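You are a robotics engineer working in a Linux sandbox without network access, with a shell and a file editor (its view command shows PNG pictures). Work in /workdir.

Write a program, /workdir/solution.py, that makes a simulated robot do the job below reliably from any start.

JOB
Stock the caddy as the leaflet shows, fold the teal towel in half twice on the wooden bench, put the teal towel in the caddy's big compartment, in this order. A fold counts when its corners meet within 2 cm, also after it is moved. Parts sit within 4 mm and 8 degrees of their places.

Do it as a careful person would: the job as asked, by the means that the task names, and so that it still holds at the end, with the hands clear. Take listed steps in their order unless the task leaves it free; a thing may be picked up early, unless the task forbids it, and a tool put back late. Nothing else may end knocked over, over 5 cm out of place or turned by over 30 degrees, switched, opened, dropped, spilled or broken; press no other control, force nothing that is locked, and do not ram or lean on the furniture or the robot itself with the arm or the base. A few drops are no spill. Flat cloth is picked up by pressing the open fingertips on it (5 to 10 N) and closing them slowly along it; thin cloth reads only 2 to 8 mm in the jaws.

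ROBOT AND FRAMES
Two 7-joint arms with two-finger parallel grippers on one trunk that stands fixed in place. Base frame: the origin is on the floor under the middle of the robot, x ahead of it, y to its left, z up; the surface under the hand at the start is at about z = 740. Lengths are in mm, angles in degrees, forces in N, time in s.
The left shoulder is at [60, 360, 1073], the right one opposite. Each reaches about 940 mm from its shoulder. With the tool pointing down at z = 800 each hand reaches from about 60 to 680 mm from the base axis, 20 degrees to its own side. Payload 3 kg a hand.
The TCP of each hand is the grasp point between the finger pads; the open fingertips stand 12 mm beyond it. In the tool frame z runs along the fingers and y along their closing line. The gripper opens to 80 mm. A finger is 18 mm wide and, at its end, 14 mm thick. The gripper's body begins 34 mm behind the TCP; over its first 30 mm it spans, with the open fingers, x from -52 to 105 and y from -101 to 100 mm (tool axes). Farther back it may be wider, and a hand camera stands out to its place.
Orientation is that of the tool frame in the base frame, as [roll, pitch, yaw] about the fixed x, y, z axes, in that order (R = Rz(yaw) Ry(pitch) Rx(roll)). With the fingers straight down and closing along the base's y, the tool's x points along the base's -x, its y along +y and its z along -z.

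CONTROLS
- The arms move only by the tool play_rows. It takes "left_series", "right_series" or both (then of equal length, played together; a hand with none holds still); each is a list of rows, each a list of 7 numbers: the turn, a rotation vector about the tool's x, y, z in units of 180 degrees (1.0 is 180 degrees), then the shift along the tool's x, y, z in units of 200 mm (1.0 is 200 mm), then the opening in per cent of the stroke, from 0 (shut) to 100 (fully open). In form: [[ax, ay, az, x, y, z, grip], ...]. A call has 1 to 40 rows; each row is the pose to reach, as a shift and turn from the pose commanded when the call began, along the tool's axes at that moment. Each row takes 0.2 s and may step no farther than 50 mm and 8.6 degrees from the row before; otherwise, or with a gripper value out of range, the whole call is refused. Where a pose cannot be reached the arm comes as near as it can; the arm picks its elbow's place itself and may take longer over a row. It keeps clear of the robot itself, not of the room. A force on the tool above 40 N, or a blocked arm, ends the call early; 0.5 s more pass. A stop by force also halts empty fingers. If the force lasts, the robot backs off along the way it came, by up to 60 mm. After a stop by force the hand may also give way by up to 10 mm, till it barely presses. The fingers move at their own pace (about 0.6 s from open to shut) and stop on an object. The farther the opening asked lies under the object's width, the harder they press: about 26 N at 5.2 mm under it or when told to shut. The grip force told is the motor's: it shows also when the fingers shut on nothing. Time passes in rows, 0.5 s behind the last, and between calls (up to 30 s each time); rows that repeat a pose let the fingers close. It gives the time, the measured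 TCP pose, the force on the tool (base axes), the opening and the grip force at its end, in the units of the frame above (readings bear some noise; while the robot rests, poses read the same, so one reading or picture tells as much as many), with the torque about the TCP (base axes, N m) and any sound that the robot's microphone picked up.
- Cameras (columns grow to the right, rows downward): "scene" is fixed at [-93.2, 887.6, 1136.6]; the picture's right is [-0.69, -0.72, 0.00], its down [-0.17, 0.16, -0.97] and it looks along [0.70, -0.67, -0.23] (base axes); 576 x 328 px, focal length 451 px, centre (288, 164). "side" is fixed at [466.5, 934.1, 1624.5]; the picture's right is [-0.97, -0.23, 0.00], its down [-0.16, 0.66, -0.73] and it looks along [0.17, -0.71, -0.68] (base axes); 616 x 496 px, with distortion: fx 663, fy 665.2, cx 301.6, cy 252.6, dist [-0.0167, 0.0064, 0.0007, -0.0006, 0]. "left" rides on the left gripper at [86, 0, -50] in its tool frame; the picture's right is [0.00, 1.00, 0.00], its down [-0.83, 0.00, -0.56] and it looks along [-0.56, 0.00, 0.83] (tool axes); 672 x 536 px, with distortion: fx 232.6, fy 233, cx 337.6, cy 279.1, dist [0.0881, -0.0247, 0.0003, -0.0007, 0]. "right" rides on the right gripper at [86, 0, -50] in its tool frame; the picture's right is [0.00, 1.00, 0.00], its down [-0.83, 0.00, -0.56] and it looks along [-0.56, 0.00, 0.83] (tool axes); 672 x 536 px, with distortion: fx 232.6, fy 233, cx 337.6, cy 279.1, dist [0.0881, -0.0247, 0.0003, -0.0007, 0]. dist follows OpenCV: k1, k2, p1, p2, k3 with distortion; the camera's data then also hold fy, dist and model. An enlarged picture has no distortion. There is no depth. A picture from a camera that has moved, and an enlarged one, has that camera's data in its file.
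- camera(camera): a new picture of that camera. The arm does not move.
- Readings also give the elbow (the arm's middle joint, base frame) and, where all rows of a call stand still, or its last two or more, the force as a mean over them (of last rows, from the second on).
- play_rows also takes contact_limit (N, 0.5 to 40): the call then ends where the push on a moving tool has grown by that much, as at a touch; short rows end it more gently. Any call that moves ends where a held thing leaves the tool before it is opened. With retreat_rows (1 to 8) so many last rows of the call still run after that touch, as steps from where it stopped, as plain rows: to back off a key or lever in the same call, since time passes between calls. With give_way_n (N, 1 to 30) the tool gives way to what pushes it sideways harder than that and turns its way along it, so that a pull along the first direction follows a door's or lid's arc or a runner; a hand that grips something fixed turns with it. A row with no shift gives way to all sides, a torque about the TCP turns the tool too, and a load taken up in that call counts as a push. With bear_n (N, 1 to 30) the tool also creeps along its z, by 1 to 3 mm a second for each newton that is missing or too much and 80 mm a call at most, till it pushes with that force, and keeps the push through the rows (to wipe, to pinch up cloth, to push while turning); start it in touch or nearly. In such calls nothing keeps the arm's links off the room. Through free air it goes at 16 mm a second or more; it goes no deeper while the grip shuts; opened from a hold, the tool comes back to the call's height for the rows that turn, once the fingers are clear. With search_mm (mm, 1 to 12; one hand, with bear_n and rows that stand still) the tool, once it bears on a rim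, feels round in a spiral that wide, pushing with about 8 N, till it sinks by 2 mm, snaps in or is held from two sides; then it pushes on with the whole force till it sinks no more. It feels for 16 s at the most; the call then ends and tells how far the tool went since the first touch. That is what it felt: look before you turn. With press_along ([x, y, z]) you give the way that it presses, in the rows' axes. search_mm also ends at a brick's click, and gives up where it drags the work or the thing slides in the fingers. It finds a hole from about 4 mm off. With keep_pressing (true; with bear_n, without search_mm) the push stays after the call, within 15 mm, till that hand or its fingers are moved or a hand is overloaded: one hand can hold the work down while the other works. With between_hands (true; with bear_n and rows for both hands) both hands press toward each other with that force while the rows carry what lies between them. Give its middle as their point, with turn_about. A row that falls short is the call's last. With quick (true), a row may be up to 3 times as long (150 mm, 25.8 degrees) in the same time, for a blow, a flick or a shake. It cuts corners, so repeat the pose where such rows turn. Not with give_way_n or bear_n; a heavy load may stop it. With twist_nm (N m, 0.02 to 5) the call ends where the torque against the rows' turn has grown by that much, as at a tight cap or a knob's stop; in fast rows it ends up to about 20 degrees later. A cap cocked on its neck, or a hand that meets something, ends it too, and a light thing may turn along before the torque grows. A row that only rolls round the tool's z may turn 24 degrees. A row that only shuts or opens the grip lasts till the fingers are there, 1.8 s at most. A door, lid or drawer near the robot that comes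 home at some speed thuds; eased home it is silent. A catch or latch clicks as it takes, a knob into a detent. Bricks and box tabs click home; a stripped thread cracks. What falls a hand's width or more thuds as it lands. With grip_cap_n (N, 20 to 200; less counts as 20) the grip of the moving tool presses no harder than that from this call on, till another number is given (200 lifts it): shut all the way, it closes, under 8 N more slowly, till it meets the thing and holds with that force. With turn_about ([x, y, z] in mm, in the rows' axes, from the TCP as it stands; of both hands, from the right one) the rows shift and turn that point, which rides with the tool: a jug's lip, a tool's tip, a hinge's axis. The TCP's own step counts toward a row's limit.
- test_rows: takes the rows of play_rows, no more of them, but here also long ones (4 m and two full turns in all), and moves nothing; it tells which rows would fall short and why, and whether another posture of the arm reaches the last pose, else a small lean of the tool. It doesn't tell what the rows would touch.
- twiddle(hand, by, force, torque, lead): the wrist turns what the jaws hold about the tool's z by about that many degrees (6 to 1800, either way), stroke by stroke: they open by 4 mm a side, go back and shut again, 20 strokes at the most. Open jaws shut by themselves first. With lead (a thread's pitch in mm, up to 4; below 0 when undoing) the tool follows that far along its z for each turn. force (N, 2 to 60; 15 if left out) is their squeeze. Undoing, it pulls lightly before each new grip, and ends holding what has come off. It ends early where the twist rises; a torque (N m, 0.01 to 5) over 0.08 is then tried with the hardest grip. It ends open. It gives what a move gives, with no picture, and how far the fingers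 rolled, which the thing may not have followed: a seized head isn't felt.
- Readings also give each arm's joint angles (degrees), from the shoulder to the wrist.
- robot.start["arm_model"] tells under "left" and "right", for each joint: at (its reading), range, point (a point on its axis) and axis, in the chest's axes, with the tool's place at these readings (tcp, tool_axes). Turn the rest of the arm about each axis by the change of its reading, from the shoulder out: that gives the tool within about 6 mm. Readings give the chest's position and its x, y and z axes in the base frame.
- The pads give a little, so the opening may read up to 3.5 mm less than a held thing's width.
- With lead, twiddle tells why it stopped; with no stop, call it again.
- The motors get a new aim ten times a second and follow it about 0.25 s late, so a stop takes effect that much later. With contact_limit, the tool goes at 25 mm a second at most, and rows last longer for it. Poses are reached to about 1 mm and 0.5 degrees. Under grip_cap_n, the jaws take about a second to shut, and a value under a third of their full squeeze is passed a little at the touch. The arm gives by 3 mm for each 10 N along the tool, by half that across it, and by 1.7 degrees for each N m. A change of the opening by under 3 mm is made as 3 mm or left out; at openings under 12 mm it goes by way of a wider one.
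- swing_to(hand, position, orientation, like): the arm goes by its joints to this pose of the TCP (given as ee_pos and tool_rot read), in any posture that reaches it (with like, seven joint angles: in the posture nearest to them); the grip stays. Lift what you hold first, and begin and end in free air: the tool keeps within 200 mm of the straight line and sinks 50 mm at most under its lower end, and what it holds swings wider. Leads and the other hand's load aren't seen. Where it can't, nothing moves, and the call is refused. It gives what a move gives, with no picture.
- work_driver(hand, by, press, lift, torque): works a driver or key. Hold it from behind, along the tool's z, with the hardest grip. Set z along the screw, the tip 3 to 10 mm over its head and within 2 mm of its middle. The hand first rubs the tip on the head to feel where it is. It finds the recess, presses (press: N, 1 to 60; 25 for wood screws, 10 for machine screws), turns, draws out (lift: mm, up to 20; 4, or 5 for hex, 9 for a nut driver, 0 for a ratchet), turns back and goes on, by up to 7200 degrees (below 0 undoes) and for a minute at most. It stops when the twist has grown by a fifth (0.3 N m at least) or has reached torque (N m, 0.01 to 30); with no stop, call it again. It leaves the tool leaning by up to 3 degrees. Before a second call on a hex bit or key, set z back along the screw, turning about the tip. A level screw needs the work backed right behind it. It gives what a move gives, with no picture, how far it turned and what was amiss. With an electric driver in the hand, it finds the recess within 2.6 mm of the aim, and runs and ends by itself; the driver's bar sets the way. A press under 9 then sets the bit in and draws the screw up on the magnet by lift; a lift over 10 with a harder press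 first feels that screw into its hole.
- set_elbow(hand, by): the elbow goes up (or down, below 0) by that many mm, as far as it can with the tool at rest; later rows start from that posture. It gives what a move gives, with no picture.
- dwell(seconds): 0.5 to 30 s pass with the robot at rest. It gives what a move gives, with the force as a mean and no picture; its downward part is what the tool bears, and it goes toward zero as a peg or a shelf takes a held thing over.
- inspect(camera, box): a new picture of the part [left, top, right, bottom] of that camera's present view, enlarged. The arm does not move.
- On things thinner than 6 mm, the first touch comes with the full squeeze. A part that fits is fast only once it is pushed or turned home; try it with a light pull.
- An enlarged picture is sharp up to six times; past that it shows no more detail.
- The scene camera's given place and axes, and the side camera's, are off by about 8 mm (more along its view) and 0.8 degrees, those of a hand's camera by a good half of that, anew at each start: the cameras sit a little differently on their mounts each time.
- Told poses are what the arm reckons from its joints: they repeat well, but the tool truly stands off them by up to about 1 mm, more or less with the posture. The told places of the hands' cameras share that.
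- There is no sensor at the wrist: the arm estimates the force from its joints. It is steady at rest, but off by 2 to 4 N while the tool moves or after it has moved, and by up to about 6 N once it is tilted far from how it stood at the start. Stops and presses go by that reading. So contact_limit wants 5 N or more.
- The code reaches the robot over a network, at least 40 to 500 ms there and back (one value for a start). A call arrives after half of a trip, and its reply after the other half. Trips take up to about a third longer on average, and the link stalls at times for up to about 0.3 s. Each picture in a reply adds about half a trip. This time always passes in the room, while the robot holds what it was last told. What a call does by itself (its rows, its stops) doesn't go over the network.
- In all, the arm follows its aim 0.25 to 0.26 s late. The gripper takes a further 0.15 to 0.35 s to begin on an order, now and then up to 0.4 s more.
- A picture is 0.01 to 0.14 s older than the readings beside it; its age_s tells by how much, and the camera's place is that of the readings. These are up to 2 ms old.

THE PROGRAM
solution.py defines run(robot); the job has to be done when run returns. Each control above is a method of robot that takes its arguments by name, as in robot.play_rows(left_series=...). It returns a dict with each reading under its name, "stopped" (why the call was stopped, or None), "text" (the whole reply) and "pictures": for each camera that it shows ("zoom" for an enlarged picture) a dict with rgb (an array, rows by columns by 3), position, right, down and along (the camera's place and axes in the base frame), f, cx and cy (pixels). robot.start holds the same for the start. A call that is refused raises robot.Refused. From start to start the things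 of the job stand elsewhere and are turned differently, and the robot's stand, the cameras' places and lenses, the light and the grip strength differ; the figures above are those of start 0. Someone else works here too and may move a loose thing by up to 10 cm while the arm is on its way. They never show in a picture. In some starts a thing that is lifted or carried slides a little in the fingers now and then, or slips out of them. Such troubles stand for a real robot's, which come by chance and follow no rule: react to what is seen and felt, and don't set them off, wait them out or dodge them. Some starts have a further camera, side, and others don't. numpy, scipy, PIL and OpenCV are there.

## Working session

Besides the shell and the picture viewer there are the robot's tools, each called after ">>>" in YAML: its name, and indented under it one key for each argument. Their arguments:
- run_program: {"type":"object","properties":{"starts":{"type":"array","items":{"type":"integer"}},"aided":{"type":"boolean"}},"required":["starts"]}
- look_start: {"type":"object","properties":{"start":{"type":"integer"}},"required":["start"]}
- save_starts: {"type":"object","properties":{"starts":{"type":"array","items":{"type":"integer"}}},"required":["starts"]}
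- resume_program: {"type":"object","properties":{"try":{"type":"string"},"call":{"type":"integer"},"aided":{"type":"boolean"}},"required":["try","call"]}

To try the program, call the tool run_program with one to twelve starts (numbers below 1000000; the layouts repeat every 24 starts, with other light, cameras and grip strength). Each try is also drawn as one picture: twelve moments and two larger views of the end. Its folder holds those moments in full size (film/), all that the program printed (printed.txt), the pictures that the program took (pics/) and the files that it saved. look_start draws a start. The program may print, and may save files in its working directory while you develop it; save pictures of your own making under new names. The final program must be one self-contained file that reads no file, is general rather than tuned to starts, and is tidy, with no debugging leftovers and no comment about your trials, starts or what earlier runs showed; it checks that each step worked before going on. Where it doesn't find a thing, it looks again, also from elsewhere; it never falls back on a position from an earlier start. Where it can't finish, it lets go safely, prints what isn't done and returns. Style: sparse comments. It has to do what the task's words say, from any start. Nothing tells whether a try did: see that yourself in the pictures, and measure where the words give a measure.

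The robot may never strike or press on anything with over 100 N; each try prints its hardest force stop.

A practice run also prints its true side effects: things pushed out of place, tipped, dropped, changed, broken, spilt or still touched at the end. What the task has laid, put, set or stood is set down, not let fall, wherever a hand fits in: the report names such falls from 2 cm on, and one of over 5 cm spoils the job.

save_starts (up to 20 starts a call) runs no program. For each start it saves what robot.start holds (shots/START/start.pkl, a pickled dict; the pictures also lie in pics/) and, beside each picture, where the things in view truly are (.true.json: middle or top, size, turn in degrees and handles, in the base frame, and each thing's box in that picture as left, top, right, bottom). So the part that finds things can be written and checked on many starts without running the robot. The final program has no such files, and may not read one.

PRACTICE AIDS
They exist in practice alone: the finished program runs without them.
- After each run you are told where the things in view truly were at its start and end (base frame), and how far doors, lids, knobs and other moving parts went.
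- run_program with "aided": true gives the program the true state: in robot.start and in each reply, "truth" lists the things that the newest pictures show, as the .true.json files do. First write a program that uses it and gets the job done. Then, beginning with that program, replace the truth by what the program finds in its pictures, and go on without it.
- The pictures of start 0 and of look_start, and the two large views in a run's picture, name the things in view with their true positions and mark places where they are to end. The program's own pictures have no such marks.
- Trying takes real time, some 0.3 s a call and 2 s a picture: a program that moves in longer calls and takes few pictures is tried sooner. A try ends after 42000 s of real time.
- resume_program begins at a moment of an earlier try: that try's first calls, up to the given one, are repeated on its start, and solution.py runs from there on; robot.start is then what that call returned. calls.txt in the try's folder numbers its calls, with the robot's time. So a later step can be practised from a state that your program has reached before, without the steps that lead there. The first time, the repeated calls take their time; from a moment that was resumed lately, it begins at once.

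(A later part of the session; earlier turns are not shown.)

```bash
cd /workdir; cat > dl.sh <<'EOF'
#!/bin/bash
# compact drop log
grep -E "DROP|located|TRUE [a-z]+ \[|FAILED|MISSED|STOCKED|stopped|transfer|before grasp|sunk|short" $1/log.txt | grep -v "TRUE tilt" | awk '
$3=="TRUE"{t=$5" "$6" e"$8; next}
$3=="located"{l=$4" "t" sc"$NF; if(l2!=t){print $1,"  loc",l}; l2=t; next}
$3=="transfer"{tr=$4" "$6" g"$11 $12" p"$15; next}
$3=="before"{b=$6" c"$8" l"$10; print $1,"  try",tr,b; next}
$3=="sunk"{print $1,"   sunk",$4,$6; next}
{$2=""; print substr($0,1,90)}'
EOF
chmod +x dl.sh; for s in 76; do echo "== $s"; ./dl.sh runs/058_start$s; done; sed -n 1,30p runs/058_start76/log.txt | cut -c1-170 | tail -18
```

```text
== 76
31   try left 9.5 g[0,-28]0.0 p[-142,62] [0.7,1,0] c25.4 l10.0
37  stopped stopped in row 36 (left hand): the held thing left the tool; the commanded pos
50   loc red [-168,-641,9] 88 e1287.8 sc18.8
59   loc red [-168,-641,9] 88 e1286.9 sc18.9
68   loc red [-168,-641,9] 88 e1656.1 sc22.1
76   loc red [-168,-641,9] 88 e1290.0 sc16.4
84   loc red [-168,-641,9] 88 e1287.3 sc15.8
93   loc red [-168,-641,9] 88 e1287.0 sc16.0
102   loc red [-168,-641,9] 88 e1287.6 sc15.2
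102  FAILED red the red brush is not to be found
107   try left 9.5 g[-0.2,-28]0.0 p[-57.8,62] [0.2,-0.1,0] c29.5 l10.0
116    sunk 30.1 30.0
122  STOCKED yellow
126   try left 7.5 g[-0.5,-28]0.0 p[-54.2,62] [-0.2,-0.3,0] c24.7 l10.0
135  DROP green 26 of 27
148   loc green [623,72,821] 0 e1.0 sc28.5
148  STOCKED green
152   try left 14.0 g[-57.5,0]0.0 p[-56.8,0] [0,0.9,0] c19.4 l7.9
161  DROP blue 21 of 24
175   loc blue [608,-80,805] 0 e0.6 sc26.2
175  STOCKED blue
182   try left 13.6 g[-17.5,15]0.0 p[-48.6,15] [-1.1,1.8,0] c19.1 l5.4
191  DROP orange 19 of 20
204   loc orange [617,235,758] 90 e1.0 sc32.1
205  test left hand would fall short: row 8, 9, 10, 11, 12, 13 (row 8: joint 2, 7 at its e
206  test left hand would fall short: row 8, 9, 10, 11, 12, 13 (row 8: joint 2, 7 at its e
207  test left hand would fall short: row 8, 9, 10, 11, 12, 13 (row 8: joint 2, 7 at its e
208  test left hand would fall short: row 8, 9, 10, 11, 12, 13 (row 8: joint 2, 7 at its e
209  test left hand would fall short: row 8, 9, 10, 11, 12, 13 (row 8: joint 2, 7 at its e
210  test left hand would fall short: row 8, 9, 10, 11, 12, 13 (row 8: joint 2, 7 at its e
211  test left hand would fall short: row 8, 9, 10, 11, 12, 13 (row 8: joint 2, 7 at its e
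212  test left hand would fall short: row 8, 9, 10, 11, 12, 13 (row 8: joint 2, 7 at its e
213  test left hand would fall short: row 8, 9, 10, 11, 12, 13 (row 8: joint 2, 7 at its e
214  test left hand would fall short: row 8, 9, 10, 11, 12, 13 (row 8: joint 2, 7 at its e
215  test left hand would fall short: row 8, 9, 10, 11, 12, 13 (row 8: joint 2, 7 at its e
216  test left hand would fall short: row 8, 9, 10, 11, 12, 13 (row 8: joint 2, 7 at its e
217  test left hand would fall short: row 8, 9, 10, 11, 12, 13 (row 8: joint 2, 7 at its e
218  test left hand would fall short: row 8, 9, 10, 11, 12, 13 (row 8: joint 2, 7 at its e
233   try left 6.2 g[90,-28]0.0 p[-103,62] [-0.5,-0.7,0] c26.9 l10.0
235  stopped stopped in row 4 (left hand): the force on the tool changed by as much as was
245  stopped stopped in row 3 (left hand): the force on the tool changed by as much as was
245    sunk 0.2 4
256   loc orange [753,-21,762] 90 e1.1 sc33.5
257  test left hand would fall short: row 7, 8, 9, 10, 11, 12, 13, 14, 15, 16 (row 7: join
259  test left hand would fall short: row 11, 12, 13, 14, 15, 16, 17, 18, 19 (row 11: join
261  test left hand would fall short: row 11, 12, 13, 14, 15, 16, 17, 18, 19 (row 11: join
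263  test left hand would fall short: row 11, 12, 13, 14, 15, 16, 17, 18, 19, 20 (row 11: 
265  test left hand would fall short: row 11, 12, 13, 14, 15, 16, 17, 18, 19, 20 (row 11: 
267  test left hand would fall short: row 11, 12, 13, 14, 15, 16, 17, 18, 19, 20, 21 (row 
269  test left hand would fall short: row 11, 12, 13, 14, 15, 16, 17, 18, 19, 20, 21 (row 
271  test left hand would fall short: row 11, 12, 13, 14, 15, 16, 17, 18, 19, 20, 21, 22 (
273  test left hand would fall short: row 10, 11, 12, 13, 14, 15, 16, 17, 18, 19, 20, 21, 
277   try left 0.1 g[-90.1,27.2]0.0 p[-229,-62] [-0.1,0.2,0] c28.5 l4.7
283  stopped stopped in row 9 (left hand): the held thing left the tool; the commanded pos
296   loc orange [757,16,762] 90 e0.8 sc33.7
297  test left hand would fall short: row 7, 8, 9, 10, 11, 12, 13, 14, 15, 16 (row 7: join
298  test left hand would fall short: row 7, 8, 9, 10, 11, 12, 13, 14, 15, 16 (row 7: join
299  test left hand would fall short: row 7, 8, 9, 10, 11, 12, 13, 14, 15, 16 (row 7: join
300  test left hand would fall short: row 7, 8, 9, 10, 11, 12, 13, 14, 15, 16 (row 7: join
301  test left hand would fall short: row 7, 8, 9, 10, 11, 12, 13, 14, 15, 16 (row 7: join
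303  test left hand would fall short: row 11, 12, 13, 14, 15, 16, 17, 18, 19 (row 11: join
305  test left hand would fall short: row 11, 12, 13, 14, 15, 16, 17, 18, 19, 20 (row 11: 
307  test left hand would fall short: row 11, 12, 13, 14, 15, 16, 17, 18, 19, 20 (row 11: 
309  test left hand would fall short: row 11, 12, 13, 14, 15, 16, 17, 18, 19, 20 (row 11: 
311  test left hand would fall short: row 11, 12, 13, 14, 15, 16, 17, 18, 19, 20, 21 (row 
313  test left hand would fall short: row 11, 12, 13, 14, 15, 16, 17, 18, 19, 20, 21 (row 
315  test left hand would fall short: row 11, 12, 13, 14, 15, 16, 17, 18, 19, 20, 21, 22 (
317  test left hand would fall short: row 11, 12, 13, 14, 15, 16, 17, 18, 19, 20, 21, 22 (
320  test left hand would fall short: row 7, 8, 9, 10, 11, 12, 13, 14, 15, 16 (row 7: join
321  test left hand would fall short: row 7, 8, 9, 10, 11, 12, 13, 14, 15, 16 (row 7: join
322  test left hand would fall short: row 7, 8, 9, 10, 11, 12, 13, 14, 15, 16 (row 7: join
323  test left hand would fall short: row 7, 8, 9, 10, 11, 12, 13, 14, 15, 16 (row 7: join
338   try left 6.4 g[90,-28]0.0 p[-103,62] [-0.1,0.7,0] c26.4 l7.5
347  stopped stopped in row 3 (left hand): the force on the tool changed by as much as was
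347    sunk -1.1 4
358   loc orange [741,-23,762] 90 e0.5 sc33.7
359  test left hand would fall short: row 7, 8, 9, 10, 11, 12, 13, 14, 15, 16 (row 7: join
361  test left hand would fall short: row 11, 12, 13, 14, 15, 16, 17, 18, 19 (row 11: join
363  test left hand would fall short: row 11, 12, 13, 14, 15, 16, 17, 18, 19, 20 (row 11: 
365  test left hand would fall short: row 11, 12, 13, 14, 15, 16, 17, 18, 19, 20 (row 11: 
367  test left hand would fall short: row 11, 12, 13, 14, 15, 16, 17, 18, 19, 20 (row 11: 
369  test left hand would fall short: row 11, 12, 13, 14, 15, 16, 17, 18, 19, 20, 21 (row 
371  test left hand would fall short: row 11, 12, 13, 14, 15, 16, 17, 18, 19, 20, 21 (row 
373  test left hand would fall short: row 11, 12, 13, 14, 15, 16, 17, 18, 19, 20, 21, 22 (
375  test left hand would fall short: row 11, 12, 13, 14, 15, 16, 17, 18, 19, 20, 21, 22 (
379   try left 0.3 g[-92.2,27.5]0.0 p[-229,-62] [-0.2,-0.2,0] c28.8 l5.2
388    sunk 39.9 40.0
394  STOCKED orange
398   try left 13.0 g[-35.1,15]0.0 p[-81.1,15] [-2,0,0] c19.1 l10.0
407    sunk 17.4 17.0
413  STOCKED pink
417   try left 10.2 g[-58.9,0]0.0 p[-137,0] [0.5,0.7,0] c20.3 l9.0
426  DROP purple 17 of 22
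439   loc purple [715,122,778] 72 e1.4 sc32.4
446   try left 10.2 g[5.6,0]0.0 p[-137,0] [1.7,6.6,0] c22.3 l4.9
452  stopped stopped in row 5 (right hand): the held thing left the tool; the commanded po
466   loc purple [681,137,779] 98 e1.7 sc32.7
467  test left hand would fall short: row 6, 7, 8, 9, 10, 11, 12, 13, 14 (row 6: joint 2, 
468  test left hand would fall short: row 6, 7, 8, 9, 10, 11, 12, 13, 14 (row 6: joint 2, 
470  test left hand would fall short: row 9, 10, 11, 12, 13, 14, 15, 16, 17, 18, 19, 20 (r
472  test left hand would fall short: row 9, 10, 11, 12, 13, 14, 15, 16, 17, 18, 19, 20 (r
474  test left hand would fall short: row 9, 10, 11, 12, 13, 14, 15, 16, 17, 18, 19, 20 (r
476  test left hand would fall short: row 9, 10, 11, 12, 13, 14, 15, 16, 17, 18, 19 (row 9
478  test left hand would fall short: row 9, 10, 11, 12, 13, 14, 15, 16, 17, 18, 19, 20 (r
480  test left hand would fall short: row 9, 10, 11, 12, 13, 14, 15, 16, 17, 18, 19 (row 9
482  test left hand would fall short: row 9, 10, 11, 12, 13, 14, 15, 16, 17, 18, 19, 20 (r
483  test left hand would fall short: row 6, 7, 8, 9, 10, 11, 12, 13, 14 (row 6: joint 2, 
484  test left hand would fall short: row 6, 7, 8, 9, 10, 11, 12, 13, 14 (row 6: joint 2, 
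486  test left hand would fall short: row 9, 10, 11, 12, 13, 14, 15, 16, 17, 18 (row 9: jo
488  test left hand would fall short: row 9, 10, 11, 12, 13, 14, 15, 16, 17, 18, 19, 20 (r
490  test left hand would fall short: row 9, 10, 11, 12, 13, 14, 15, 16, 17, 18, 19 (row 9
492  test left hand would fall short: row 9, 10, 11, 12, 13, 14, 15, 16, 17, 18 (row 9: jo
494  test left hand would fall short: row 9, 10, 11, 12, 13, 14, 15, 16, 17, 18, 19 (row 9
495  test left hand would fall short: row 6, 7, 8, 9, 10, 11, 12, 13, 14 (row 6: joint 2, 
497  test left hand would fall short: row 9, 10, 11, 12, 13, 14, 15, 16, 17, 18, 19 (row 9
499  test left hand would fall short: row 9, 10, 11, 12, 13, 14, 15, 16, 17, 18, 19 (row 9
501  test left hand would fall short: row 9, 10, 11, 12, 13, 14, 15, 16, 17, 18, 19 (row 9
503  test left hand would fall short: row 9, 10, 11, 12, 13, 14, 15, 16, 17, 18, 19 (row 9
505  test left hand would fall short: row 9, 10, 11, 12, 13, 14, 15, 16, 17, 18, 19 (row 9
506  test left hand would fall short: row 6, 7, 8, 9, 10, 11, 12, 13, 14 (row 6: joint 2, 
507  test left hand would fall short: row 6, 7, 8, 9, 10, 11, 12, 13, 14 (row 6: joint 2, 
509  test left hand would fall short: row 9, 10, 11, 12, 13, 14, 15, 16, 17, 18, 19 (row 9
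510  test left hand would fall short: row 6, 7, 8, 9, 10, 11, 12, 13, 14 (row 6: joint 2, 
515  test left hand would fall short: row 12, 13, 14 (row 12: joint 2, 7 at its end (1 is 
516  test left hand would fall short: row 6, 7, 8, 9, 10, 11, 12, 13, 14 (row 6: joint 2, 
519  test left hand would fall short: row 6, 7, 8, 9, 10, 11, 12, 13, 14, 15 (row 6: joint
521  test left hand would fall short: row 10, 11, 12, 13, 14, 15, 16, 17, 18, 19, 20 (row 
523  test left hand would fall short: row 10, 11, 12, 13, 14, 15, 16, 17, 18, 19, 20 (row 
525  test left hand would fall short: row 10, 11, 12, 13, 14, 15, 16, 17, 18, 19, 20 (row 
526  test left hand would fall short: row 12, 13, 14 (row 12: joint 2, 7 at its end (1 is 
528  test left hand would fall short: row 12, 13, 14, 15, 16 (row 12: joint 7 at its end (
530  test left hand would fall short: row 12, 13, 14, 15, 16 (row 12: joint 7 at its end (
532  test left hand would fall short: row 12, 13, 14, 15, 16 (row 12: joint 7 at its end (
533  test left hand would fall short: row 12, 13, 14 (row 12: joint 2, 7 at its end (1 is 
535  test left hand would fall short: row 12, 13, 14, 15, 16 (row 12: joint 7 at its end (
538  test left hand would fall short: row 6, 7, 8, 9, 10, 11, 12, 13, 14 (row 6: joint 2, 
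540  test left hand would fall short: row 13, 14, 15, 16, 17, 18 (row 13: joint 7 at its e
542  test left hand would fall short: row 13, 14, 15, 16, 17, 18 (row 13: joint 7 at its e
544  test left hand would fall short: row 13, 14, 15, 16, 17, 18 (row 13: joint 7 at its e
545  test left hand would fall short: row 6, 7, 8, 9, 10, 11, 12, 13, 14 (row 6: joint 2, 
546  test left hand would fall short: row 12, 13, 14 (row 12: joint 2, 7 at its end (1 is 
548  test left hand would fall short: row 13, 14, 15, 16, 17, 18 (row 13: joint 7 at its e
550  test left hand would fall short: row 13, 14, 15, 16, 17, 18 (row 13: joint 7 at its e
563   loc purple [681,137,779] 98 e2.2 sc32.3
564  test left hand would fall short: row 6, 7, 8, 9, 10, 11, 12, 13, 14 (row 6: joint 2, 
565  test left hand would fall short: row 6, 7, 8, 9, 10, 11, 12, 13, 14 (row 6: joint 2, 
567  test left hand would fall short: row 9, 10, 11, 12, 13, 14, 15, 16, 17, 18, 19, 20 (r
569  test left hand would fall short: row 9, 10, 11, 12, 13, 14, 15, 16, 17, 18, 19, 20 (r
571  test left hand would fall short: row 9, 10, 11, 12, 13, 14, 15, 16, 17, 18, 19, 20 (r
573  test left hand would fall short: row 9, 10, 11, 12, 13, 14, 15, 16, 17, 18, 19 (row 9
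575  test left hand would fall short: row 9, 10, 11, 12, 13, 14, 15, 16, 17, 18, 19, 20 (r
577  test left hand would fall short: row 9, 10, 11, 12, 13, 14, 15, 16, 17, 18, 19 (row 9
579  test left hand would fall short: row 9, 10, 11, 12, 13, 14, 15, 16, 17, 18, 19, 20 (r
581  test left hand would fall short: row 9, 10, 11, 12, 13, 14, 15, 16, 17, 18, 19, 20 (r
583  test left hand would fall short: row 9, 10, 11, 12, 13, 14, 15, 16, 17, 18 (row 9: jo
585  test left hand would fall short: row 9, 10, 11, 12, 13, 14, 15, 16, 17, 18, 19 (row 9
586  test left hand would fall short: row 6, 7, 8, 9, 10, 11, 12, 13, 14 (row 6: joint 2, 
588  test left hand would fall short: row 9, 10, 11, 12, 13, 14, 15, 16, 17, 18 (row 9: jo
589  test left hand would fall short: row 6, 7, 8, 9, 10, 11, 12, 13, 14 (row 6: joint 2, 
591  test left hand would fall short: row 9, 10, 11, 12, 13, 14, 15, 16, 17, 18, 19 (row 9
592  test left hand would fall short: row 6, 7, 8, 9, 10, 11, 12, 13, 14 (row 6: joint 2, 
594  test left hand would fall short: row 9, 10, 11, 12, 13, 14, 15, 16, 17, 18, 19 (row 9
596  test left hand would fall short: row 9, 10, 11, 12, 13, 14, 15, 16, 17, 18, 19 (row 9
598  test left hand would fall short: row 9, 10, 11, 12, 13, 14, 15, 16, 17, 18, 19 (row 9
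600  test left hand would fall short: row 9, 10, 11, 12, 13, 14, 15, 16, 17, 18, 19 (row 9
602  test left hand would fall short: row 9, 10, 11, 12, 13, 14, 15, 16, 17, 18, 19 (row 9
603  test left hand would fall short: row 6, 7, 8, 9, 10, 11, 12, 13, 14 (row 6: joint 2, 
605  test left hand would fall short: row 9, 10, 11, 12, 13, 14, 15, 16, 17, 18, 19 (row 9
606  test left hand would fall short: row 6, 7, 8, 9, 10, 11, 12, 13, 14 (row 6: joint 2, 
607  test left hand would fall short: row 6, 7, 8, 9, 10, 11, 12, 13, 14 (row 6: joint 2, 
612  test left hand would fall short: row 12, 13, 14 (row 12: joint 2, 7 at its end (1 is 
613  test left hand would fall short: row 6, 7, 8, 9, 10, 11, 12, 13, 14 (row 6: joint 2, 
616  test left hand would fall short: row 6, 7, 8, 9, 10, 11, 12, 13, 14, 15 (row 6: joint
618  test left hand would fall short: row 10, 11, 12, 13, 14, 15, 16, 17, 18, 19, 20 (row 
620  test left hand would fall short: row 10, 11, 12, 13, 14, 15, 16, 17, 18, 19, 20 (row 
622  test left hand would fall short: row 10, 11, 12, 13, 14, 15, 16, 17, 18, 19, 20 (row 
623  test left hand would fall short: row 12, 13, 14 (row 12: joint 2, 7 at its end (1 is 
625  test left hand would fall short: row 12, 13, 14, 15, 16 (row 12: joint 7 at its end (
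627  test left hand would fall short: row 12, 13, 14, 15, 16 (row 12: joint 7 at its end (
629  test left hand would fall short: row 12, 13, 14, 15, 16 (row 12: joint 7 at its end (
630  test left hand would fall short: row 12, 13, 14 (row 12: joint 2, 7 at its end (1 is 
632  test left hand would fall short: row 12, 13, 14, 15, 16 (row 12: joint 7 at its end (
635  test left hand would fall short: row 6, 7, 8, 9, 10, 11, 12, 13, 14 (row 6: joint 2, 
637  test left hand would fall short: row 13, 14, 15, 16, 17, 18 (row 13: joint 7 at its e
639  test left hand would fall short: row 13, 14, 15, 16, 17, 18 (row 13: joint 7 at its e
641  test left hand would fall short: row 13, 14, 15, 16, 17, 18 (row 13: joint 7 at its e
642  test left hand would fall short: row 6, 7, 8, 9, 10, 11, 12, 13, 14 (row 6: joint 2, 
< truncated lines 189-223 >
...d fall short: row 10, 11, 12, 13, 14, 15, 16, 17, 18, 19, 20 (row 
719  test left hand would fall short: row 10, 11, 12, 13, 14, 15, 16, 17, 18, 19, 20 (row 
720  test left hand would fall short: row 12, 13, 14 (row 12: joint 2, 7 at its end (1 is 
722  test left hand would fall short: row 12, 13, 14, 15, 16 (row 12: joint 7 at its end (
724  test left hand would fall short: row 12, 13, 14, 15, 16 (row 12: joint 7 at its end (
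726  test left hand would fall short: row 12, 13, 14, 15, 16 (row 12: joint 7 at its end (
727  test left hand would fall short: row 12, 13, 14 (row 12: joint 2, 7 at its end (1 is 
729  test left hand would fall short: row 12, 13, 14, 15, 16 (row 12: joint 7 at its end (
732  test left hand would fall short: row 6, 7, 8, 9, 10, 11, 12, 13, 14 (row 6: joint 2, 
734  test left hand would fall short: row 13, 14, 15, 16, 17, 18 (row 13: joint 7 at its e
736  test left hand would fall short: row 13, 14, 15, 16, 17, 18 (row 13: joint 7 at its e
738  test left hand would fall short: row 13, 14, 15, 16, 17, 18 (row 13: joint 7 at its e
739  test left hand would fall short: row 6, 7, 8, 9, 10, 11, 12, 13, 14 (row 6: joint 2, 
740  test left hand would fall short: row 12, 13, 14 (row 12: joint 2, 7 at its end (1 is 
742  test left hand would fall short: row 13, 14, 15, 16, 17, 18 (row 13: joint 7 at its e
744  test left hand would fall short: row 13, 14, 15, 16, 17, 18 (row 13: joint 7 at its e
757   loc purple [681,137,779] 98 e2.2 sc32.2
758  test left hand would fall short: row 6, 7, 8, 9, 10, 11, 12, 13, 14 (row 6: joint 2, 
760  test left hand would fall short: row 9, 10, 11, 12, 13, 14, 15, 16, 17, 18, 19, 20 (r
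762  test left hand would fall short: row 9, 10, 11, 12, 13, 14, 15, 16, 17, 18, 19, 20 (r
764  test left hand would fall short: row 9, 10, 11, 12, 13, 14, 15, 16, 17, 18, 19, 20 (r
765  test left hand would fall short: row 6, 7, 8, 9, 10, 11, 12, 13, 14 (row 6: joint 2, 
767  test left hand would fall short: row 9, 10, 11, 12, 13, 14, 15, 16, 17, 18, 19 (row 9
769  test left hand would fall short: row 9, 10, 11, 12, 13, 14, 15, 16, 17, 18, 19, 20 (r
771  test left hand would fall short: row 9, 10, 11, 12, 13, 14, 15, 16, 17, 18, 19 (row 9
773  test left hand would fall short: row 9, 10, 11, 12, 13, 14, 15, 16, 17, 18, 19, 20 (r
774  test left hand would fall short: row 6, 7, 8, 9, 10, 11, 12, 13, 14 (row 6: joint 2, 
776  test left hand would fall short: row 9, 10, 11, 12, 13, 14, 15, 16, 17, 18, 19, 20 (r
778  test left hand would fall short: row 9, 10, 11, 12, 13, 14, 15, 16, 17, 18 (row 9: jo
779  test left hand would fall short: row 6, 7, 8, 9, 10, 11, 12, 13, 14 (row 6: joint 2, 
781  test left hand would fall short: row 9, 10, 11, 12, 13, 14, 15, 16, 17, 18, 19 (row 9
783  test left hand would fall short: row 9, 10, 11, 12, 13, 14, 15, 16, 17, 18 (row 9: jo
785  test left hand would fall short: row 9, 10, 11, 12, 13, 14, 15, 16, 17, 18, 19 (row 9
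786  test left hand would fall short: row 6, 7, 8, 9, 10, 11, 12, 13, 14 (row 6: joint 2, 
788  test left hand would fall short: row 9, 10, 11, 12, 13, 14, 15, 16, 17, 18, 19 (row 9
790  test left hand would fall short: row 9, 10, 11, 12, 13, 14, 15, 16, 17, 18, 19 (row 9
792  test left hand would fall short: row 9, 10, 11, 12, 13, 14, 15, 16, 17, 18, 19 (row 9
794  test left hand would fall short: row 9, 10, 11, 12, 13, 14, 15, 16, 17, 18, 19 (row 9
796  test left hand would fall short: row 9, 10, 11, 12, 13, 14, 15, 16, 17, 18, 19 (row 9
797  test left hand would fall short: row 6, 7, 8, 9, 10, 11, 12, 13, 14 (row 6: joint 2, 
798  test left hand would fall short: row 6, 7, 8, 9, 10, 11, 12, 13, 14 (row 6: joint 2, 
800  test left hand would fall short: row 9, 10, 11, 12, 13, 14, 15, 16, 17, 18, 19 (row 9
801  test left hand would fall short: row 6, 7, 8, 9, 10, 11, 12, 13, 14 (row 6: joint 2, 
806  test left hand would fall short: row 12, 13, 14 (row 12: joint 2, 7 at its end (1 is 
807  test left hand would fall short: row 6, 7, 8, 9, 10, 11, 12, 13, 14 (row 6: joint 2, 
810  test left hand would fall short: row 6, 7, 8, 9, 10, 11, 12, 13, 14, 15 (row 6: joint
812  test left hand would fall short: row 10, 11, 12, 13, 14, 15, 16, 17, 18, 19, 20 (row 
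814  test left hand would fall short: row 10, 11, 12, 13, 14, 15, 16, 17, 18, 19, 20 (row 
816  test left hand would fall short: row 10, 11, 12, 13, 14, 15, 16, 17, 18, 19, 20 (row 
817  test left hand would fall short: row 12, 13, 14 (row 12: joint 2, 7 at its end (1 is 
819  test left hand would fall short: row 12, 13, 14, 15, 16 (row 12: joint 7 at its end (
821  test left hand would fall short: row 12, 13, 14, 15, 16 (row 12: joint 7 at its end (
823  test left hand would fall short: row 12, 13, 14, 15, 16 (row 12: joint 7 at its end (
824  test left hand would fall short: row 12, 13, 14 (row 12: joint 2, 7 at its end (1 is 
826  test left hand would fall short: row 12, 13, 14, 15, 16 (row 12: joint 7 at its end (
829  test left hand would fall short: row 6, 7, 8, 9, 10, 11, 12, 13, 14 (row 6: joint 2, 
831  test left hand would fall short: row 13, 14, 15, 16, 17, 18 (row 13: joint 7 at its e
833  test left hand would fall short: row 13, 14, 15, 16, 17, 18 (row 13: joint 7 at its e
835  test left hand would fall short: row 13, 14, 15, 16, 17, 18 (row 13: joint 7 at its e
836  test left hand would fall short: row 6, 7, 8, 9, 10, 11, 12, 13, 14 (row 6: joint 2, 
837  test left hand would fall short: row 12, 13, 14 (row 12: joint 2, 7 at its end (1 is 
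839  test left hand would fall short: row 13, 14, 15, 16, 17, 18 (row 13: joint 7 at its e
841  test left hand would fall short: row 13, 14, 15, 16, 17, 18 (row 13: joint 7 at its e
854   loc purple [681,137,779] 98 e2.0 sc32.3
855  test left hand would fall short: row 6, 7, 8, 9, 10, 11, 12, 13, 14 (row 6: joint 2, 
856  test left hand would fall short: row 6, 7, 8, 9, 10, 11, 12, 13, 14 (row 6: joint 2, 
858  test left hand would fall short: row 9, 10, 11, 12, 13, 14, 15, 16, 17, 18, 19, 20 (r
860  test left hand would fall short: row 9, 10, 11, 12, 13, 14, 15, 16, 17, 18, 19, 20 (r
862  test left hand would fall short: row 9, 10, 11, 12, 13, 14, 15, 16, 17, 18, 19, 20 (r
864  test left hand would fall short: row 9, 10, 11, 12, 13, 14, 15, 16, 17, 18, 19 (row 9
866  test left hand would fall short: row 9, 10, 11, 12, 13, 14, 15, 16, 17, 18, 19, 20 (r
868  test left hand would fall short: row 9, 10, 11, 12, 13, 14, 15, 16, 17, 18, 19 (row 9
870  test left hand would fall short: row 9, 10, 11, 12, 13, 14, 15, 16, 17, 18, 19, 20 (r
872  test left hand would fall short: row 9, 10, 11, 12, 13, 14, 15, 16, 17, 18 (row 9: jo
874  test left hand would fall short: row 9, 10, 11, 12, 13, 14, 15, 16, 17, 18, 19, 20 (r
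876  test left hand would fall short: row 9, 10, 11, 12, 13, 14, 15, 16, 17, 18, 19 (row 9
877  test left hand would fall short: row 6, 7, 8, 9, 10, 11, 12, 13, 14 (row 6: joint 2, 
879  test left hand would fall short: row 9, 10, 11, 12, 13, 14, 15, 16, 17, 18 (row 9: jo
880  test left hand would fall short: row 6, 7, 8, 9, 10, 11, 12, 13, 14 (row 6: joint 2, 
882  test left hand would fall short: row 9, 10, 11, 12, 13, 14, 15, 16, 17, 18, 19 (row 9
883  test left hand would fall short: row 6, 7, 8, 9, 10, 11, 12, 13, 14 (row 6: joint 2, 
885  test left hand would fall short: row 9, 10, 11, 12, 13, 14, 15, 16, 17, 18, 19 (row 9
887  test left hand would fall short: row 9, 10, 11, 12, 13, 14, 15, 16, 17, 18, 19 (row 9
889  test left hand would fall short: row 9, 10, 11, 12, 13, 14, 15, 16, 17, 18, 19 (row 9
891  test left hand would fall short: row 9, 10, 11, 12, 13, 14, 15, 16, 17, 18, 19 (row 9
893  test left hand would fall short: row 9, 10, 11, 12, 13, 14, 15, 16, 17, 18, 19 (row 9
894  test left hand would fall short: row 6, 7, 8, 9, 10, 11, 12, 13, 14 (row 6: joint 2, 
896  test left hand would fall short: row 9, 10, 11, 12, 13, 14, 15, 16, 17, 18, 19 (row 9
897  test left hand would fall short: row 6, 7, 8, 9, 10, 11, 12, 13, 14 (row 6: joint 2, 
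898  test left hand would fall short: row 6, 7, 8, 9, 10, 11, 12, 13, 14 (row 6: joint 2, 
903  test left hand would fall short: row 12, 13, 14 (row 12: joint 2, 7 at its end (1 is 
904  test left hand would fall short: row 6, 7, 8, 9, 10, 11, 12, 13, 14 (row 6: joint 2, 
907  test left hand would fall short: row 6, 7, 8, 9, 10, 11, 12, 13, 14, 15 (row 6: joint
909  test left hand would fall short: row 10, 11, 12, 13, 14, 15, 16, 17, 18, 19, 20 (row 
911  test left hand would fall short: row 10, 11, 12, 13, 14, 15, 16, 17, 18, 19, 20 (row 
913  test left hand would fall short: row 10, 11, 12, 13, 14, 15, 16, 17, 18, 19, 20 (row 
914  test left hand would fall short: row 12, 13, 14 (row 12: joint 2, 7 at its end (1 is 
916  test left hand would fall short: row 12, 13, 14, 15, 16 (row 12: joint 7 at its end (
918  test left hand would fall short: row 12, 13, 14, 15, 16 (row 12: joint 7 at its end (
920  test left hand would fall short: row 12, 13, 14, 15, 16 (row 12: joint 7 at its end (
921  test left hand would fall short: row 12, 13, 14 (row 12: joint 2, 7 at its end (1 is 
923  test left hand would fall short: row 12, 13, 14, 15, 16 (row 12: joint 7 at its end (
926  test left hand would fall short: row 6, 7, 8, 9, 10, 11, 12, 13, 14 (row 6: joint 2, 
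928  test left hand would fall short: row 13, 14, 15, 16, 17, 18 (row 13: joint 7 at its e
930  test left hand would fall short: row 13, 14, 15, 16, 17, 18 (row 13: joint 7 at its e
932  test left hand would fall short: row 13, 14, 15, 16, 17, 18 (row 13: joint 7 at its e
933  test left hand would fall short: row 6, 7, 8, 9, 10, 11, 12, 13, 14 (row 6: joint 2, 
934  test left hand would fall short: row 12, 13, 14 (row 12: joint 2, 7 at its end (1 is 
936  test left hand would fall short: row 13, 14, 15, 16, 17, 18 (row 13: joint 7 at its e
938  test left hand would fall short: row 13, 14, 15, 16, 17, 18 (row 13: joint 7 at its e
951   loc purple [681,137,779] 98 e2.2 sc32.7
952  test left hand would fall short: row 6, 7, 8, 9, 10, 11, 12, 13, 14 (row 6: joint 2, 
954  test left hand would fall short: row 9, 10, 11, 12, 13, 14, 15, 16, 17, 18, 19, 20 (r
956  test left hand would fall short: row 9, 10, 11, 12, 13, 14, 15, 16, 17, 18, 19, 20 (r
958  test left hand would fall short: row 9, 10, 11, 12, 13, 14, 15, 16, 17, 18, 19, 20 (r
959  test left hand would fall short: row 6, 7, 8, 9, 10, 11, 12, 13, 14 (row 6: joint 2, 
961  test left hand would fall short: row 9, 10, 11, 12, 13, 14, 15, 16, 17, 18, 19 (row 9
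963  test left hand would fall short: row 9, 10, 11, 12, 13, 14, 15, 16, 17, 18, 19, 20 (r
965  test left hand would fall short: row 9, 10, 11, 12, 13, 14, 15, 16, 17, 18, 19 (row 9
967  test left hand would fall short: row 9, 10, 11, 12, 13, 14, 15, 16, 17, 18, 19, 20 (r
969  test left hand would fall short: row 9, 10, 11, 12, 13, 14, 15, 16, 17, 18 (row 9: jo
971  test left hand would fall short: row 9, 10, 11, 12, 13, 14, 15, 16, 17, 18, 19, 20 (r
973  test left hand would fall short: row 9, 10, 11, 12, 13, 14, 15, 16, 17, 18, 19 (row 9
974  test left hand would fall short: row 6, 7, 8, 9, 10, 11, 12, 13, 14 (row 6: joint 2, 
976  test left hand would fall short: row 9, 10, 11, 12, 13, 14, 15, 16, 17, 18 (row 9: jo
977  test left hand would fall short: row 6, 7, 8, 9, 10, 11, 12, 13, 14 (row 6: joint 2, 
979  test left hand would fall short: row 9, 10, 11, 12, 13, 14, 15, 16, 17, 18, 19 (row 9
981  test left hand would fall short: row 9, 10, 11, 12, 13, 14, 15, 16, 17, 18, 19 (row 9
982  test left hand would fall short: row 6, 7, 8, 9, 10, 11, 12, 13, 14 (row 6: joint 2, 
984  test left hand would fall short: row 9, 10, 11, 12, 13, 14, 15, 16, 17, 18, 19 (row 9
986  test left hand would fall short: row 9, 10, 11, 12, 13, 14, 15, 16, 17, 18, 19 (row 9
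988  test left hand would fall short: row 9, 10, 11, 12, 13, 14, 15, 16, 17, 18, 19 (row 9
990  test left hand would fall short: row 9, 10, 11, 12, 13, 14, 15, 16, 17, 18, 19 (row 9
991  test left hand would fall short: row 6, 7, 8, 9, 10, 11, 12, 13, 14 (row 6: joint 2, 
993  test left hand would fall short: row 9, 10, 11, 12, 13, 14, 15, 16, 17, 18, 19 (row 9
994  test left hand would fall short: row 6, 7, 8, 9, 10, 11, 12, 13, 14 (row 6: joint 2, 
995  test left hand would fall short: row 6, 7, 8, 9, 10, 11, 12, 13, 14 (row 6: joint 2, 
1000  test left hand would fall short: row 12, 13, 14 (row 12: joint 2, 7 at its end (1 is
1001  test left hand would fall short: row 6, 7, 8, 9, 10, 11, 12, 13, 14 (row 6: joint 2,
1004  test left hand would fall short: row 6, 7, 8, 9, 10, 11, 12, 13, 14, 15 (row 6: join
1006  test left hand would fall short: row 10, 11, 12, 13, 14, 15, 16, 17, 18, 19, 20 (row
1008  test left hand would fall short: row 10, 11, 12, 13, 14, 15, 16, 17, 18, 19, 20 (row
1010  test left hand would fall short: row 10, 11, 12, 13, 14, 15, 16, 17, 18, 19, 20 (row
1011  test left hand would fall short: row 12, 13, 14 (row 12: joint 2, 7 at its end (1 is
1013  test left hand would fall short: row 12, 13, 14, 15, 16 (row 12: joint 7 at its end 
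1015  test left hand would fall short: row 12, 13, 14, 15, 16 (row 12: joint 7 at its end 
1017  test left hand would fall short: row 12, 13, 14, 15, 16 (row 12: joint 7 at its end 
1018  test left hand would fall short: row 12, 13, 14 (row 12: joint 2, 7 at its end (1 is
1020  test left hand would fall short: row 12, 13, 14, 15, 16 (row 12: joint 7 at its end 
1023  test left hand would fall short: row 6, 7, 8, 9, 10, 11, 12, 13, 14 (row 6: joint 2,
1025  test left hand would fall short: row 13, 14, 15, 16, 17, 18 (row 13: joint 7 at its 
1027  test left hand would fall short: row 13, 14, 15, 16, 17, 18 (row 13: joint 7 at its 
1029  test left hand would fall short: row 13, 14, 15, 16, 17, 18 (row 13: joint 7 at its 
1030  test left hand would fall short: row 6, 7, 8, 9, 10, 11, 12, 13, 14 (row 6: joint 2,
1031  test left hand would fall short: row 12, 13, 14 (row 12: joint 2, 7 at its end (1 is
1033  test left hand would fall short: row 13, 14, 15, 16, 17, 18 (row 13: joint 7 at its 
1035  test left hand would fall short: row 13, 14, 15, 16, 17, 18 (row 13: joint 7 at its 
1048   loc purple [681,137,779] 98 e1.9 sc32.5
1048  FAILED purple the purple jar is not in its socket
 27  52.6 spotted pink 31.1
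 27  52.6 spotted purple 28.2
 27  52.6 spotted green 32.9
 27  52.6 spotted yellow 27.2
 27  52.6 spotted orange 29.6
 27  52.6 spotted blue 33.2
 27  52.6 spotted red 33.1
 27  52.6 outlooks [6.8,7.7,7.4] pull 0
 29  52.6 transfer left red 9.5 refused 0 grasp [653,334,762] [0,-28] 0.0 place [613,-17,833] [-142,62]
 31  62.4 before grasp [574,335,758] [0.7,1,0] clarity 25.4 like 10.0
 34  68.3 holds 12.0 [-0.3,-0,-0.9]
 36  68.3 hover [-142,62] early 10.0 merit 9.4
 37  77.1 stopped stopped in row 36 (left hand): the held thing left the tool; the commanded pose is now the measured one
 39  82.7 caddy votes 4.9
 42  88.1 spotted pink 32.5
 42  88.1 spotted purple 30.6
 42  88.1 spotted green 31.9
 42  88.1 spotted yellow 34.0
```

```bash
cd /workdir; sed -i 's/| grep -v "TRUE tilt" |/| grep -v -E "TRUE tilt| test " |/; s/{\$2=""; print substr(\$0,1,90)}/$3=="stopped"{print $1,"    stop row",$7,$10,$11,$12; next}\n{$2=""; print substr($0,1,60)}/' dl.sh; cat > dl2.sh <<'EOF'
#!/bin/bash
# only the episodes with trouble
./dl.sh $1 | awk '{buf=buf $0 "\n"; if($2=="loc"||$2=="MISSED")bad=1; if($2=="STOCKED"||$2=="FAILED"){if(bad)printf "%s",buf; buf=""; bad=0}}' | head -${2:-45}
EOF
chmod +x dl2.sh; for s in 84 86 87; do echo "== $s"; ./dl2.sh runs/058_start$s; done
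```

```text
== 84
41   try left 9.7 g[-0.3,-28]0.0 p[-99.8,62] [1.8,0.1,0] c29.1 l10.0
50  DROP red 15 of 31
63   loc red [741,321,759] 97 e1.0 sc33.9
67   try left 7.6 g[-112,-35]0.0 p[-99.8,62] [-0.5,0.9,0] c28.8 l10.0
69     stop row 7 the force on
76    sunk 29.6 30.0
82  STOCKED red
105   try left 4.0 g[-0.5,-28]0.0 p[-85.5,62] [-0.4,0.2,0] c23.9 l10.0
111     stop row 5 the held thing
114  DROP green 21 of 29
127   loc green [651,425,758] 90 e2.0 sc34.8
131   try left -0.8 g[0,-28.5]0.0 p[-85.5,62] [-0.2,0.4,0] c23.1 l10.0
140     stop row 1 the held thing
140    sunk -8.9 35.0
154   loc green [654,-7,821] 0 e0.6 sc28.8
154  STOCKED green
186   try left 13.6 g[10.2,15]0.0 p[-43.7,15] [0,0.7,0] c22.0 l10.0
195  DROP orange 16 of 28
208   loc orange [737,126,762] 90 e2.1 sc34.3
284   try right 1.9 g[0,28]0.0 p[106,-62] [1.5,0.4,0] c31.6 l7.5
293     stop row 3 the force on
293    sunk -0.5 4
304   loc orange [728,133,762] 90 e1.5 sc35.8
308   try left 10.9 g[-180,-27]0.0 p[-88.8,62] [-0.2,0.2,0] c30.0 l9.1
314     stop row 28 the held thing
327   loc orange [596,61,783] 86 e1.3 sc35.5
367   try left 9.9 g[-90,28]0.0 p[-97.8,-62] [0.9,0.5,0] c30.9 l7.3
369     stop row 4 the force on
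369  MISSED 38.4 [0.2,0.2,10.8]
387   loc orange [596,61,783] 86 e1.5 sc36.1
428   try left 9.9 g[-90,28]0.0 p[-97.8,-62] [1.1,1.1,0] c29.6 l5.4
430     stop row 4 the force on
430  MISSED 38.0 [0.4,-0.7,12.9]
446   loc orange [596,61,783] 86 e1.2 sc36.3
486   try left 9.9 g[-90,28]0.0 p[-97.8,-62] [0.5,0.2,0] c31.3 l7.1
488     stop row 4 the force on
488  MISSED 38.0 [0.1,0.1,11.1]
504   loc orange [596,61,783] 86 e1.5 sc35.5
529   try left 9.9 g[-90,28]0.0 p[-97.8,-62] [1,1.6,0] c29.5 l5.7
531     stop row 4 the force on
531  MISSED 38.0 [-0.1,0.1,11.5]
564   try left 9.9 g[-90,28]0.0 p[-97.8,-62] [-0.2,-2.1,0] c28.0 l1.3
578   loc orange [596,61,783] 86 e1.6 sc35.9
578  FAILED orange the orange bottle is not in its socket
601     stop row 6 the force on
== 86
47   try left 7.5 g[-0,-28]0.0 p[-41,62] [0.7,-0.9,0] c32.5 l10.0
56  DROP yellow 18 of 26
69   loc yellow [913,49,749] 88 e1.1 sc33.2
78   loc yellow [913,49,749] 88 e0.9 sc27.0
91   loc yellow [913,49,749] 88 e0.7 sc31.6
104   loc yellow [913,49,749] 88 e0.5 sc31.1
117   loc yellow [913,49,749] 88 e0.6 sc31.5
130   loc yellow [913,49,749] 88 e0.7 sc31.2
143   loc yellow [913,49,749] 88 e0.8 sc31.4
156   loc yellow [913,49,749] 88 e0.6 sc31.3
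169   loc yellow [913,49,749] 88 e0.7 sc31.4
169  FAILED yellow the yellow brush is not in its socket
190   try right 4.3 g[-45,-28]0.0 p[-5.8,62] [-0.7,0.4,0] c29.2 l9.9
199  DROP red 3 of 23
212   loc red [654,284,760] 94 e0.7 sc39.8
236   try right 4.5 g[-45,-28]0.0 p[-5.8,62] [-1.3,0.5,0] c28.2 l9.7
245     stop row 3 the force on
245    sunk -1.2 4
257   loc red [695,48,753] 88 e1.2 sc36.1
263   try right 4.5 g[-43.8,-27.4]8.9 p[-5.8,62] [-0.3,0,0] c25.0 l10.0
272    sunk 36.1 35.0
278  STOCKED red
287   try right 13.2 g[112,30]0.0 p[38.2,30] [2.2,7.8,0] c13.4 l5.9
300   loc orange [887,391,801] 0 e3.2 sc29.3
311   try right 13.2 g[112,30]0.0 p[38.2,30] [-1.8,0.7,0] c23.1 l10.0
320     stop row 3 the force on
320    sunk -1.4 4
330   try right 13.2 g[112,30]0.0 p[38.2,30] [1.6,-1.6,0] c25.5 l9.1
339    sunk 39.2 40.0
345  STOCKED orange
350   try left 13.6 g[-26,15]0.0 p[-43.3,15] [0.5,0.7,0] c19.7 l7.3
359  DROP blue 10 of 12
372   loc blue [825,253,764] 97 e1.7 sc27.9
384   try left 6.0 g[-90,28.3]8.9 p[-169,-62] [-0.6,0.7,0] c23.3 l10.0
393     stop row 3 the force on
393    sunk -1.6 4
404   loc blue [695,44,762] 90 e1.2 sc38.7
408   try left 6.7 g[-89,27.4]8.9 p[-169,-62] [-0.1,-0.9,0] c27.6 l8.7
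417    sunk 38.2 40.0
423  STOCKED blue
427   try left 7.6 g[-71.3,15]0.0 p[-23.5,15] [0.5,0.6,0] c23.4 l7.3
436  DROP purple 5 of 22
449   loc purple [837,263,766] 88 e1.3 sc31.6
465   try left 0.7 g[-90,28]0.0 p[-168,-62] [-1.1,0.6,0] c20.9 l10.0
474     stop row 3 the force on
== 87
37   try left 8.4 g[-179,-28]0.0 p[-84.7,62] [0.7,-0.7,0] c22.6 l10.0
46  DROP red 14 of 29
59   loc red [626,199,771] 104 e1.0 sc37.9
107   loc red [626,199,771] 104 e1.1 sc34.6
156   loc red [626,199,771] 104 e1.2 sc35.0
204   loc red [626,199,771] 104 e1.1 sc34.5
235   try left 9.7 g[-180,-28]0.0 p[-84.7,62] [1.1,-0.2,0] c30.1 l10.0
237     stop row 7 the force on
264   loc red [628,201,770] 104 e1.6 sc35.3
312   loc red [628,201,770] 104 e1.1 sc34.5
342   try left 9.7 g[-180,-28]0.0 p[-84.7,62] [0.6,-0.2,0] c29.6 l10.0
344     stop row 7 the force on
371   loc red [625,202,770] 103 e1.7 sc35.7
419   loc red [625,202,770] 103 e1.4 sc34.8
419  FAILED red the red brush is not in its socket
458   try right 9.2 g[-90,-28]0.0 p[90.9,62] [0.7,2,0] c30.0 l8.0
467  DROP yellow 27 of 28
482   loc yellow [785,-58,753] 88 e1.6 sc35.8
487   try right 9.8 g[-89.6,-26.7]0.0 p[90.9,62] [-0.9,0.7,0] c34.7 l10.0
499    sunk 35.2 35.0
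505  STOCKED yellow
510   try left 3.1 g[-11.3,-28]0.0 p[-130,62] [0.8,0.4,0] c22.8 l10.0
512     stop row 7 the force on
519  DROP green 10 of 33
532   loc green [694,287,758] 93 e0.9 sc35.6
538   try left 3.0 g[-42.3,-31.1]8.9 p[-130,62] [0,-1,0] c24.1 l10.0
547    sunk 35.2 35.0
553  STOCKED green
639   try left 10.6 g[-66.5,0]0.0 p[-86.8,0] [-1.8,-0.4,0] c21.2 l9.3
648  DROP purple 17 of 18
661   loc purple [645,-10,776] 65 e1.4 sc34.4
665   try left 2.8 g[-139,22]0.0 p[-231,-42] [-1.4,-0.3,0] c29.4 l7.8
667     stop row 4 the force on
674    sunk 11.8 12.0
680  STOCKED purple
```

```bash
cd /workdir; for s in 89 93 95; do echo "== $s"; ./dl2.sh runs/058_start$s 200 | awk '{k=$2 $3 $4 $5; if(k==p && $2=="loc") next; p=k; print}' | head -42; done
```

```text
== 89
60   try left 5.5 g[-0,-28]0.0 p[-55.4,62] [1.1,0.7,0] c29.5 l10.0
69  DROP red 22 of 27
82   loc red [884,-73,773] 109 e1.6 sc28.3
173  FAILED red the red brush is not in its socket
192   try left 3.9 g[45,-28]0.0 p[-58.3,62] [0.2,0.2,0] c32.1 l10.0
201  DROP yellow 8 of 21
214   loc yellow [658,198,760] 95 e0.8 sc36.1
230   try left 3.9 g[45,-28]0.0 p[-58.3,62] [0,-0,0] c29.9 l10.0
239  short left [716,3,789] [717,2,797] [17.4,56.9,18.7,75.2
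240  short left [661,198,792] [660,202,783] [-13,45,30,104,-
240  FAILED yellow the brush can't be put back
267   try left 12.5 g[-20.2,42]0.0 p[-24.3,42] [11.1,-0.4,0] c12.2 l4.2
280   loc blue [908,176,758] 90 e1.5 sc30.0
371  FAILED blue the blue bottle is not in its socket
376   try left 9.1 g[-66.4,-15]0.0 p[-156,-15] [-0.8,11.7,0] c16.1 l0.0
389   loc purple [936,241,762] 88 e3.4 sc30.5
433   try right 3.3 g[180,-48]0.0 p[46,42] [-0.6,-0.1,0] c27.9 l10.0
435     stop row 4 the force on
442  DROP purple 5 of 21
455   loc purple [894,226,762] 88 e2.3 sc30.3
461   try left -6.6 g[-120,-49]8.9 p[-75.1,42] [-0.8,-0.3,0] c32.5 l10.0
463     stop row 2 the force on
463  MISSED 55.4 [-3.2,1.8,28.8]
479   loc purple [897,229,762] 88 e1.4 sc29.0
527   try right 3.3 g[180,-48]0.0 p[46,42] [0,-0.2,0] c29.9 l10.0
536     stop row 2 the force on
536    sunk -15.9 4
547   loc purple [701,-26,778] 95 e1.4 sc33.8
553   try left -0.5 g[-168,-52]0.0 p[-75.1,42] [-0.8,0.2,0] c31.1 l10.0
555     stop row 4 the force on
562     stop row 5 the held thing
575   loc purple [698,-36,779] 9 e3.3 sc27.1
579   try left 9.3 g[-139,-22]-9.2 p[-156,-15] [0.3,0,0] c16.2 l8.5
588    sunk 6.7 7.0
594  STOCKED purple
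598   try left 13.4 g[-23,15]0.0 p[-103,15] [-3,1.8,0] c15.0 l3.1
611   loc pink [874,288,761] 88 e1.4 sc31.9
633   try right 3.3 g[180,-48]0.0 p[89,42] [-1.4,-0.1,0] c22.1 l10.0
639     stop row 4 the held thing
642  DROP pink 17 of 37
655   loc pink [897,285,762] 88 e2.2 sc29.5
697   try right 3.2 g[180,-48]0.0 p[89,42] [1.9,-1.2,0] c22.6 l10.0
== 93
41   try left 9.6 g[-0.2,-28]0.0 p[-50.2,62] [0.9,0.9,0] c29.0 l10.0
50  DROP red 15 of 29
63   loc red [681,169,749] 88 e1.5 sc34.1
76   try left 4.6 g[45,-28]0.0 p[-50.3,62] [0.2,0.9,0] c22.8 l10.0
85     stop row 3 the force on
85    sunk -0.7 4
96   loc red [738,33,753] 88 e1.8 sc38.5
110   try left 4.6 g[45,-28]0.0 p[-50.3,62] [0.9,0.7,0] c29.7 l9.8
119     stop row 3 the force on
119    sunk -0.9 4
130   loc red [734,34,753] 88 e1.3 sc38.2
143   try left 4.6 g[45,-28]0.0 p[-50.3,62] [0.7,-0.6,0] c30.8 l9.7
152     stop row 3 the force on
152    sunk -1.6 4
163   loc red [735,35,753] 88 e2.4 sc38.1
176   try left 4.6 g[45,-28]0.0 p[-50.3,62] [1.5,0.2,0] c29.7 l9.6
185     stop row 3 the force on
185    sunk -1.0 4
196   loc red [734,35,753] 88 e1.5 sc38.3
209   try left 4.6 g[45,-28]0.0 p[-50.3,62] [0.4,-0.5,0] c31.0 l9.9
218     stop row 3 the force on
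218    sunk -0.5 4
229   loc red [735,35,753] 88 e1.9 sc38.1
244   try left 4.6 g[45,-28]0.0 p[-50.3,62] [0.7,0.2,0] c30.2 l10.0
250     stop row 14 the held thing
263   loc red [734,35,753] 88 e1.5 sc38.9
277   try left 4.2 g[45,-28]0.0 p[-50.2,62] [-0.2,0.8,0] c29.2 l10.0
286     stop row 3 the force on
286    sunk 0.1 4
297   loc red [736,35,753] 88 e1.6 sc38.4
297  FAILED red the red brush is not in its socket
318   try left 4.2 g[45,-28]0.0 p[-97.5,62] [0.7,0.5,0] c33.7 l10.0
327  DROP yellow 11 of 23
340   loc yellow [683,158,749] 88 e1.3 sc37.5
354   try left 4.4 g[45,-28]0.0 p[-97.6,62] [-0.5,0.6,0] c26.9 l10.0
356     stop row 3 the force on
356  MISSED 23.8 [-0.1,-0.4,15.8]
372   loc yellow [683,158,749] 88 e1.7 sc38.8
388   try left 4.2 g[45,-28]0.0 p[-97.5,62] [0.5,-0.7,0] c26.9 l10.0
390     stop row 2 the force on
390  MISSED 23.5 [0.2,0.2,31.3]
420   try left 3.2 g[45,-28]0.0 p[-97.6,62] [-0.2,0.8,0] c26.2 l10.0
== 95
31   try left 9.6 g[0,-28]0.0 p[-61.3,62] [1.1,1.1,0] c29.0 l10.0
40  DROP red 25 of 27
53   loc red [647,-41,821] 0 e0.3 sc27.7
53  STOCKED red
93   loc yellow [652,245,758] 90 e0.7 sc38.1
378  FAILED yellow the yellow brush is not in its socket
403   loc green [652,325,758] 90 e1.2 sc35.8
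571  FAILED green the green brush is not in its socket
576   try left 13.6 g[-134,-15]0.0 p[-92.8,-15] [-0.5,-0.2,0] c19.3 l6.8
585  DROP blue 3 of 20
598   loc blue [861,253,805] 0 e1.0 sc31.5
608   try left 10.6 g[-52.6,15]0.0 p[-120,15] [0.7,0,0] c19.3 l8.6
617    sunk 39.4 40.0
623  STOCKED blue
```

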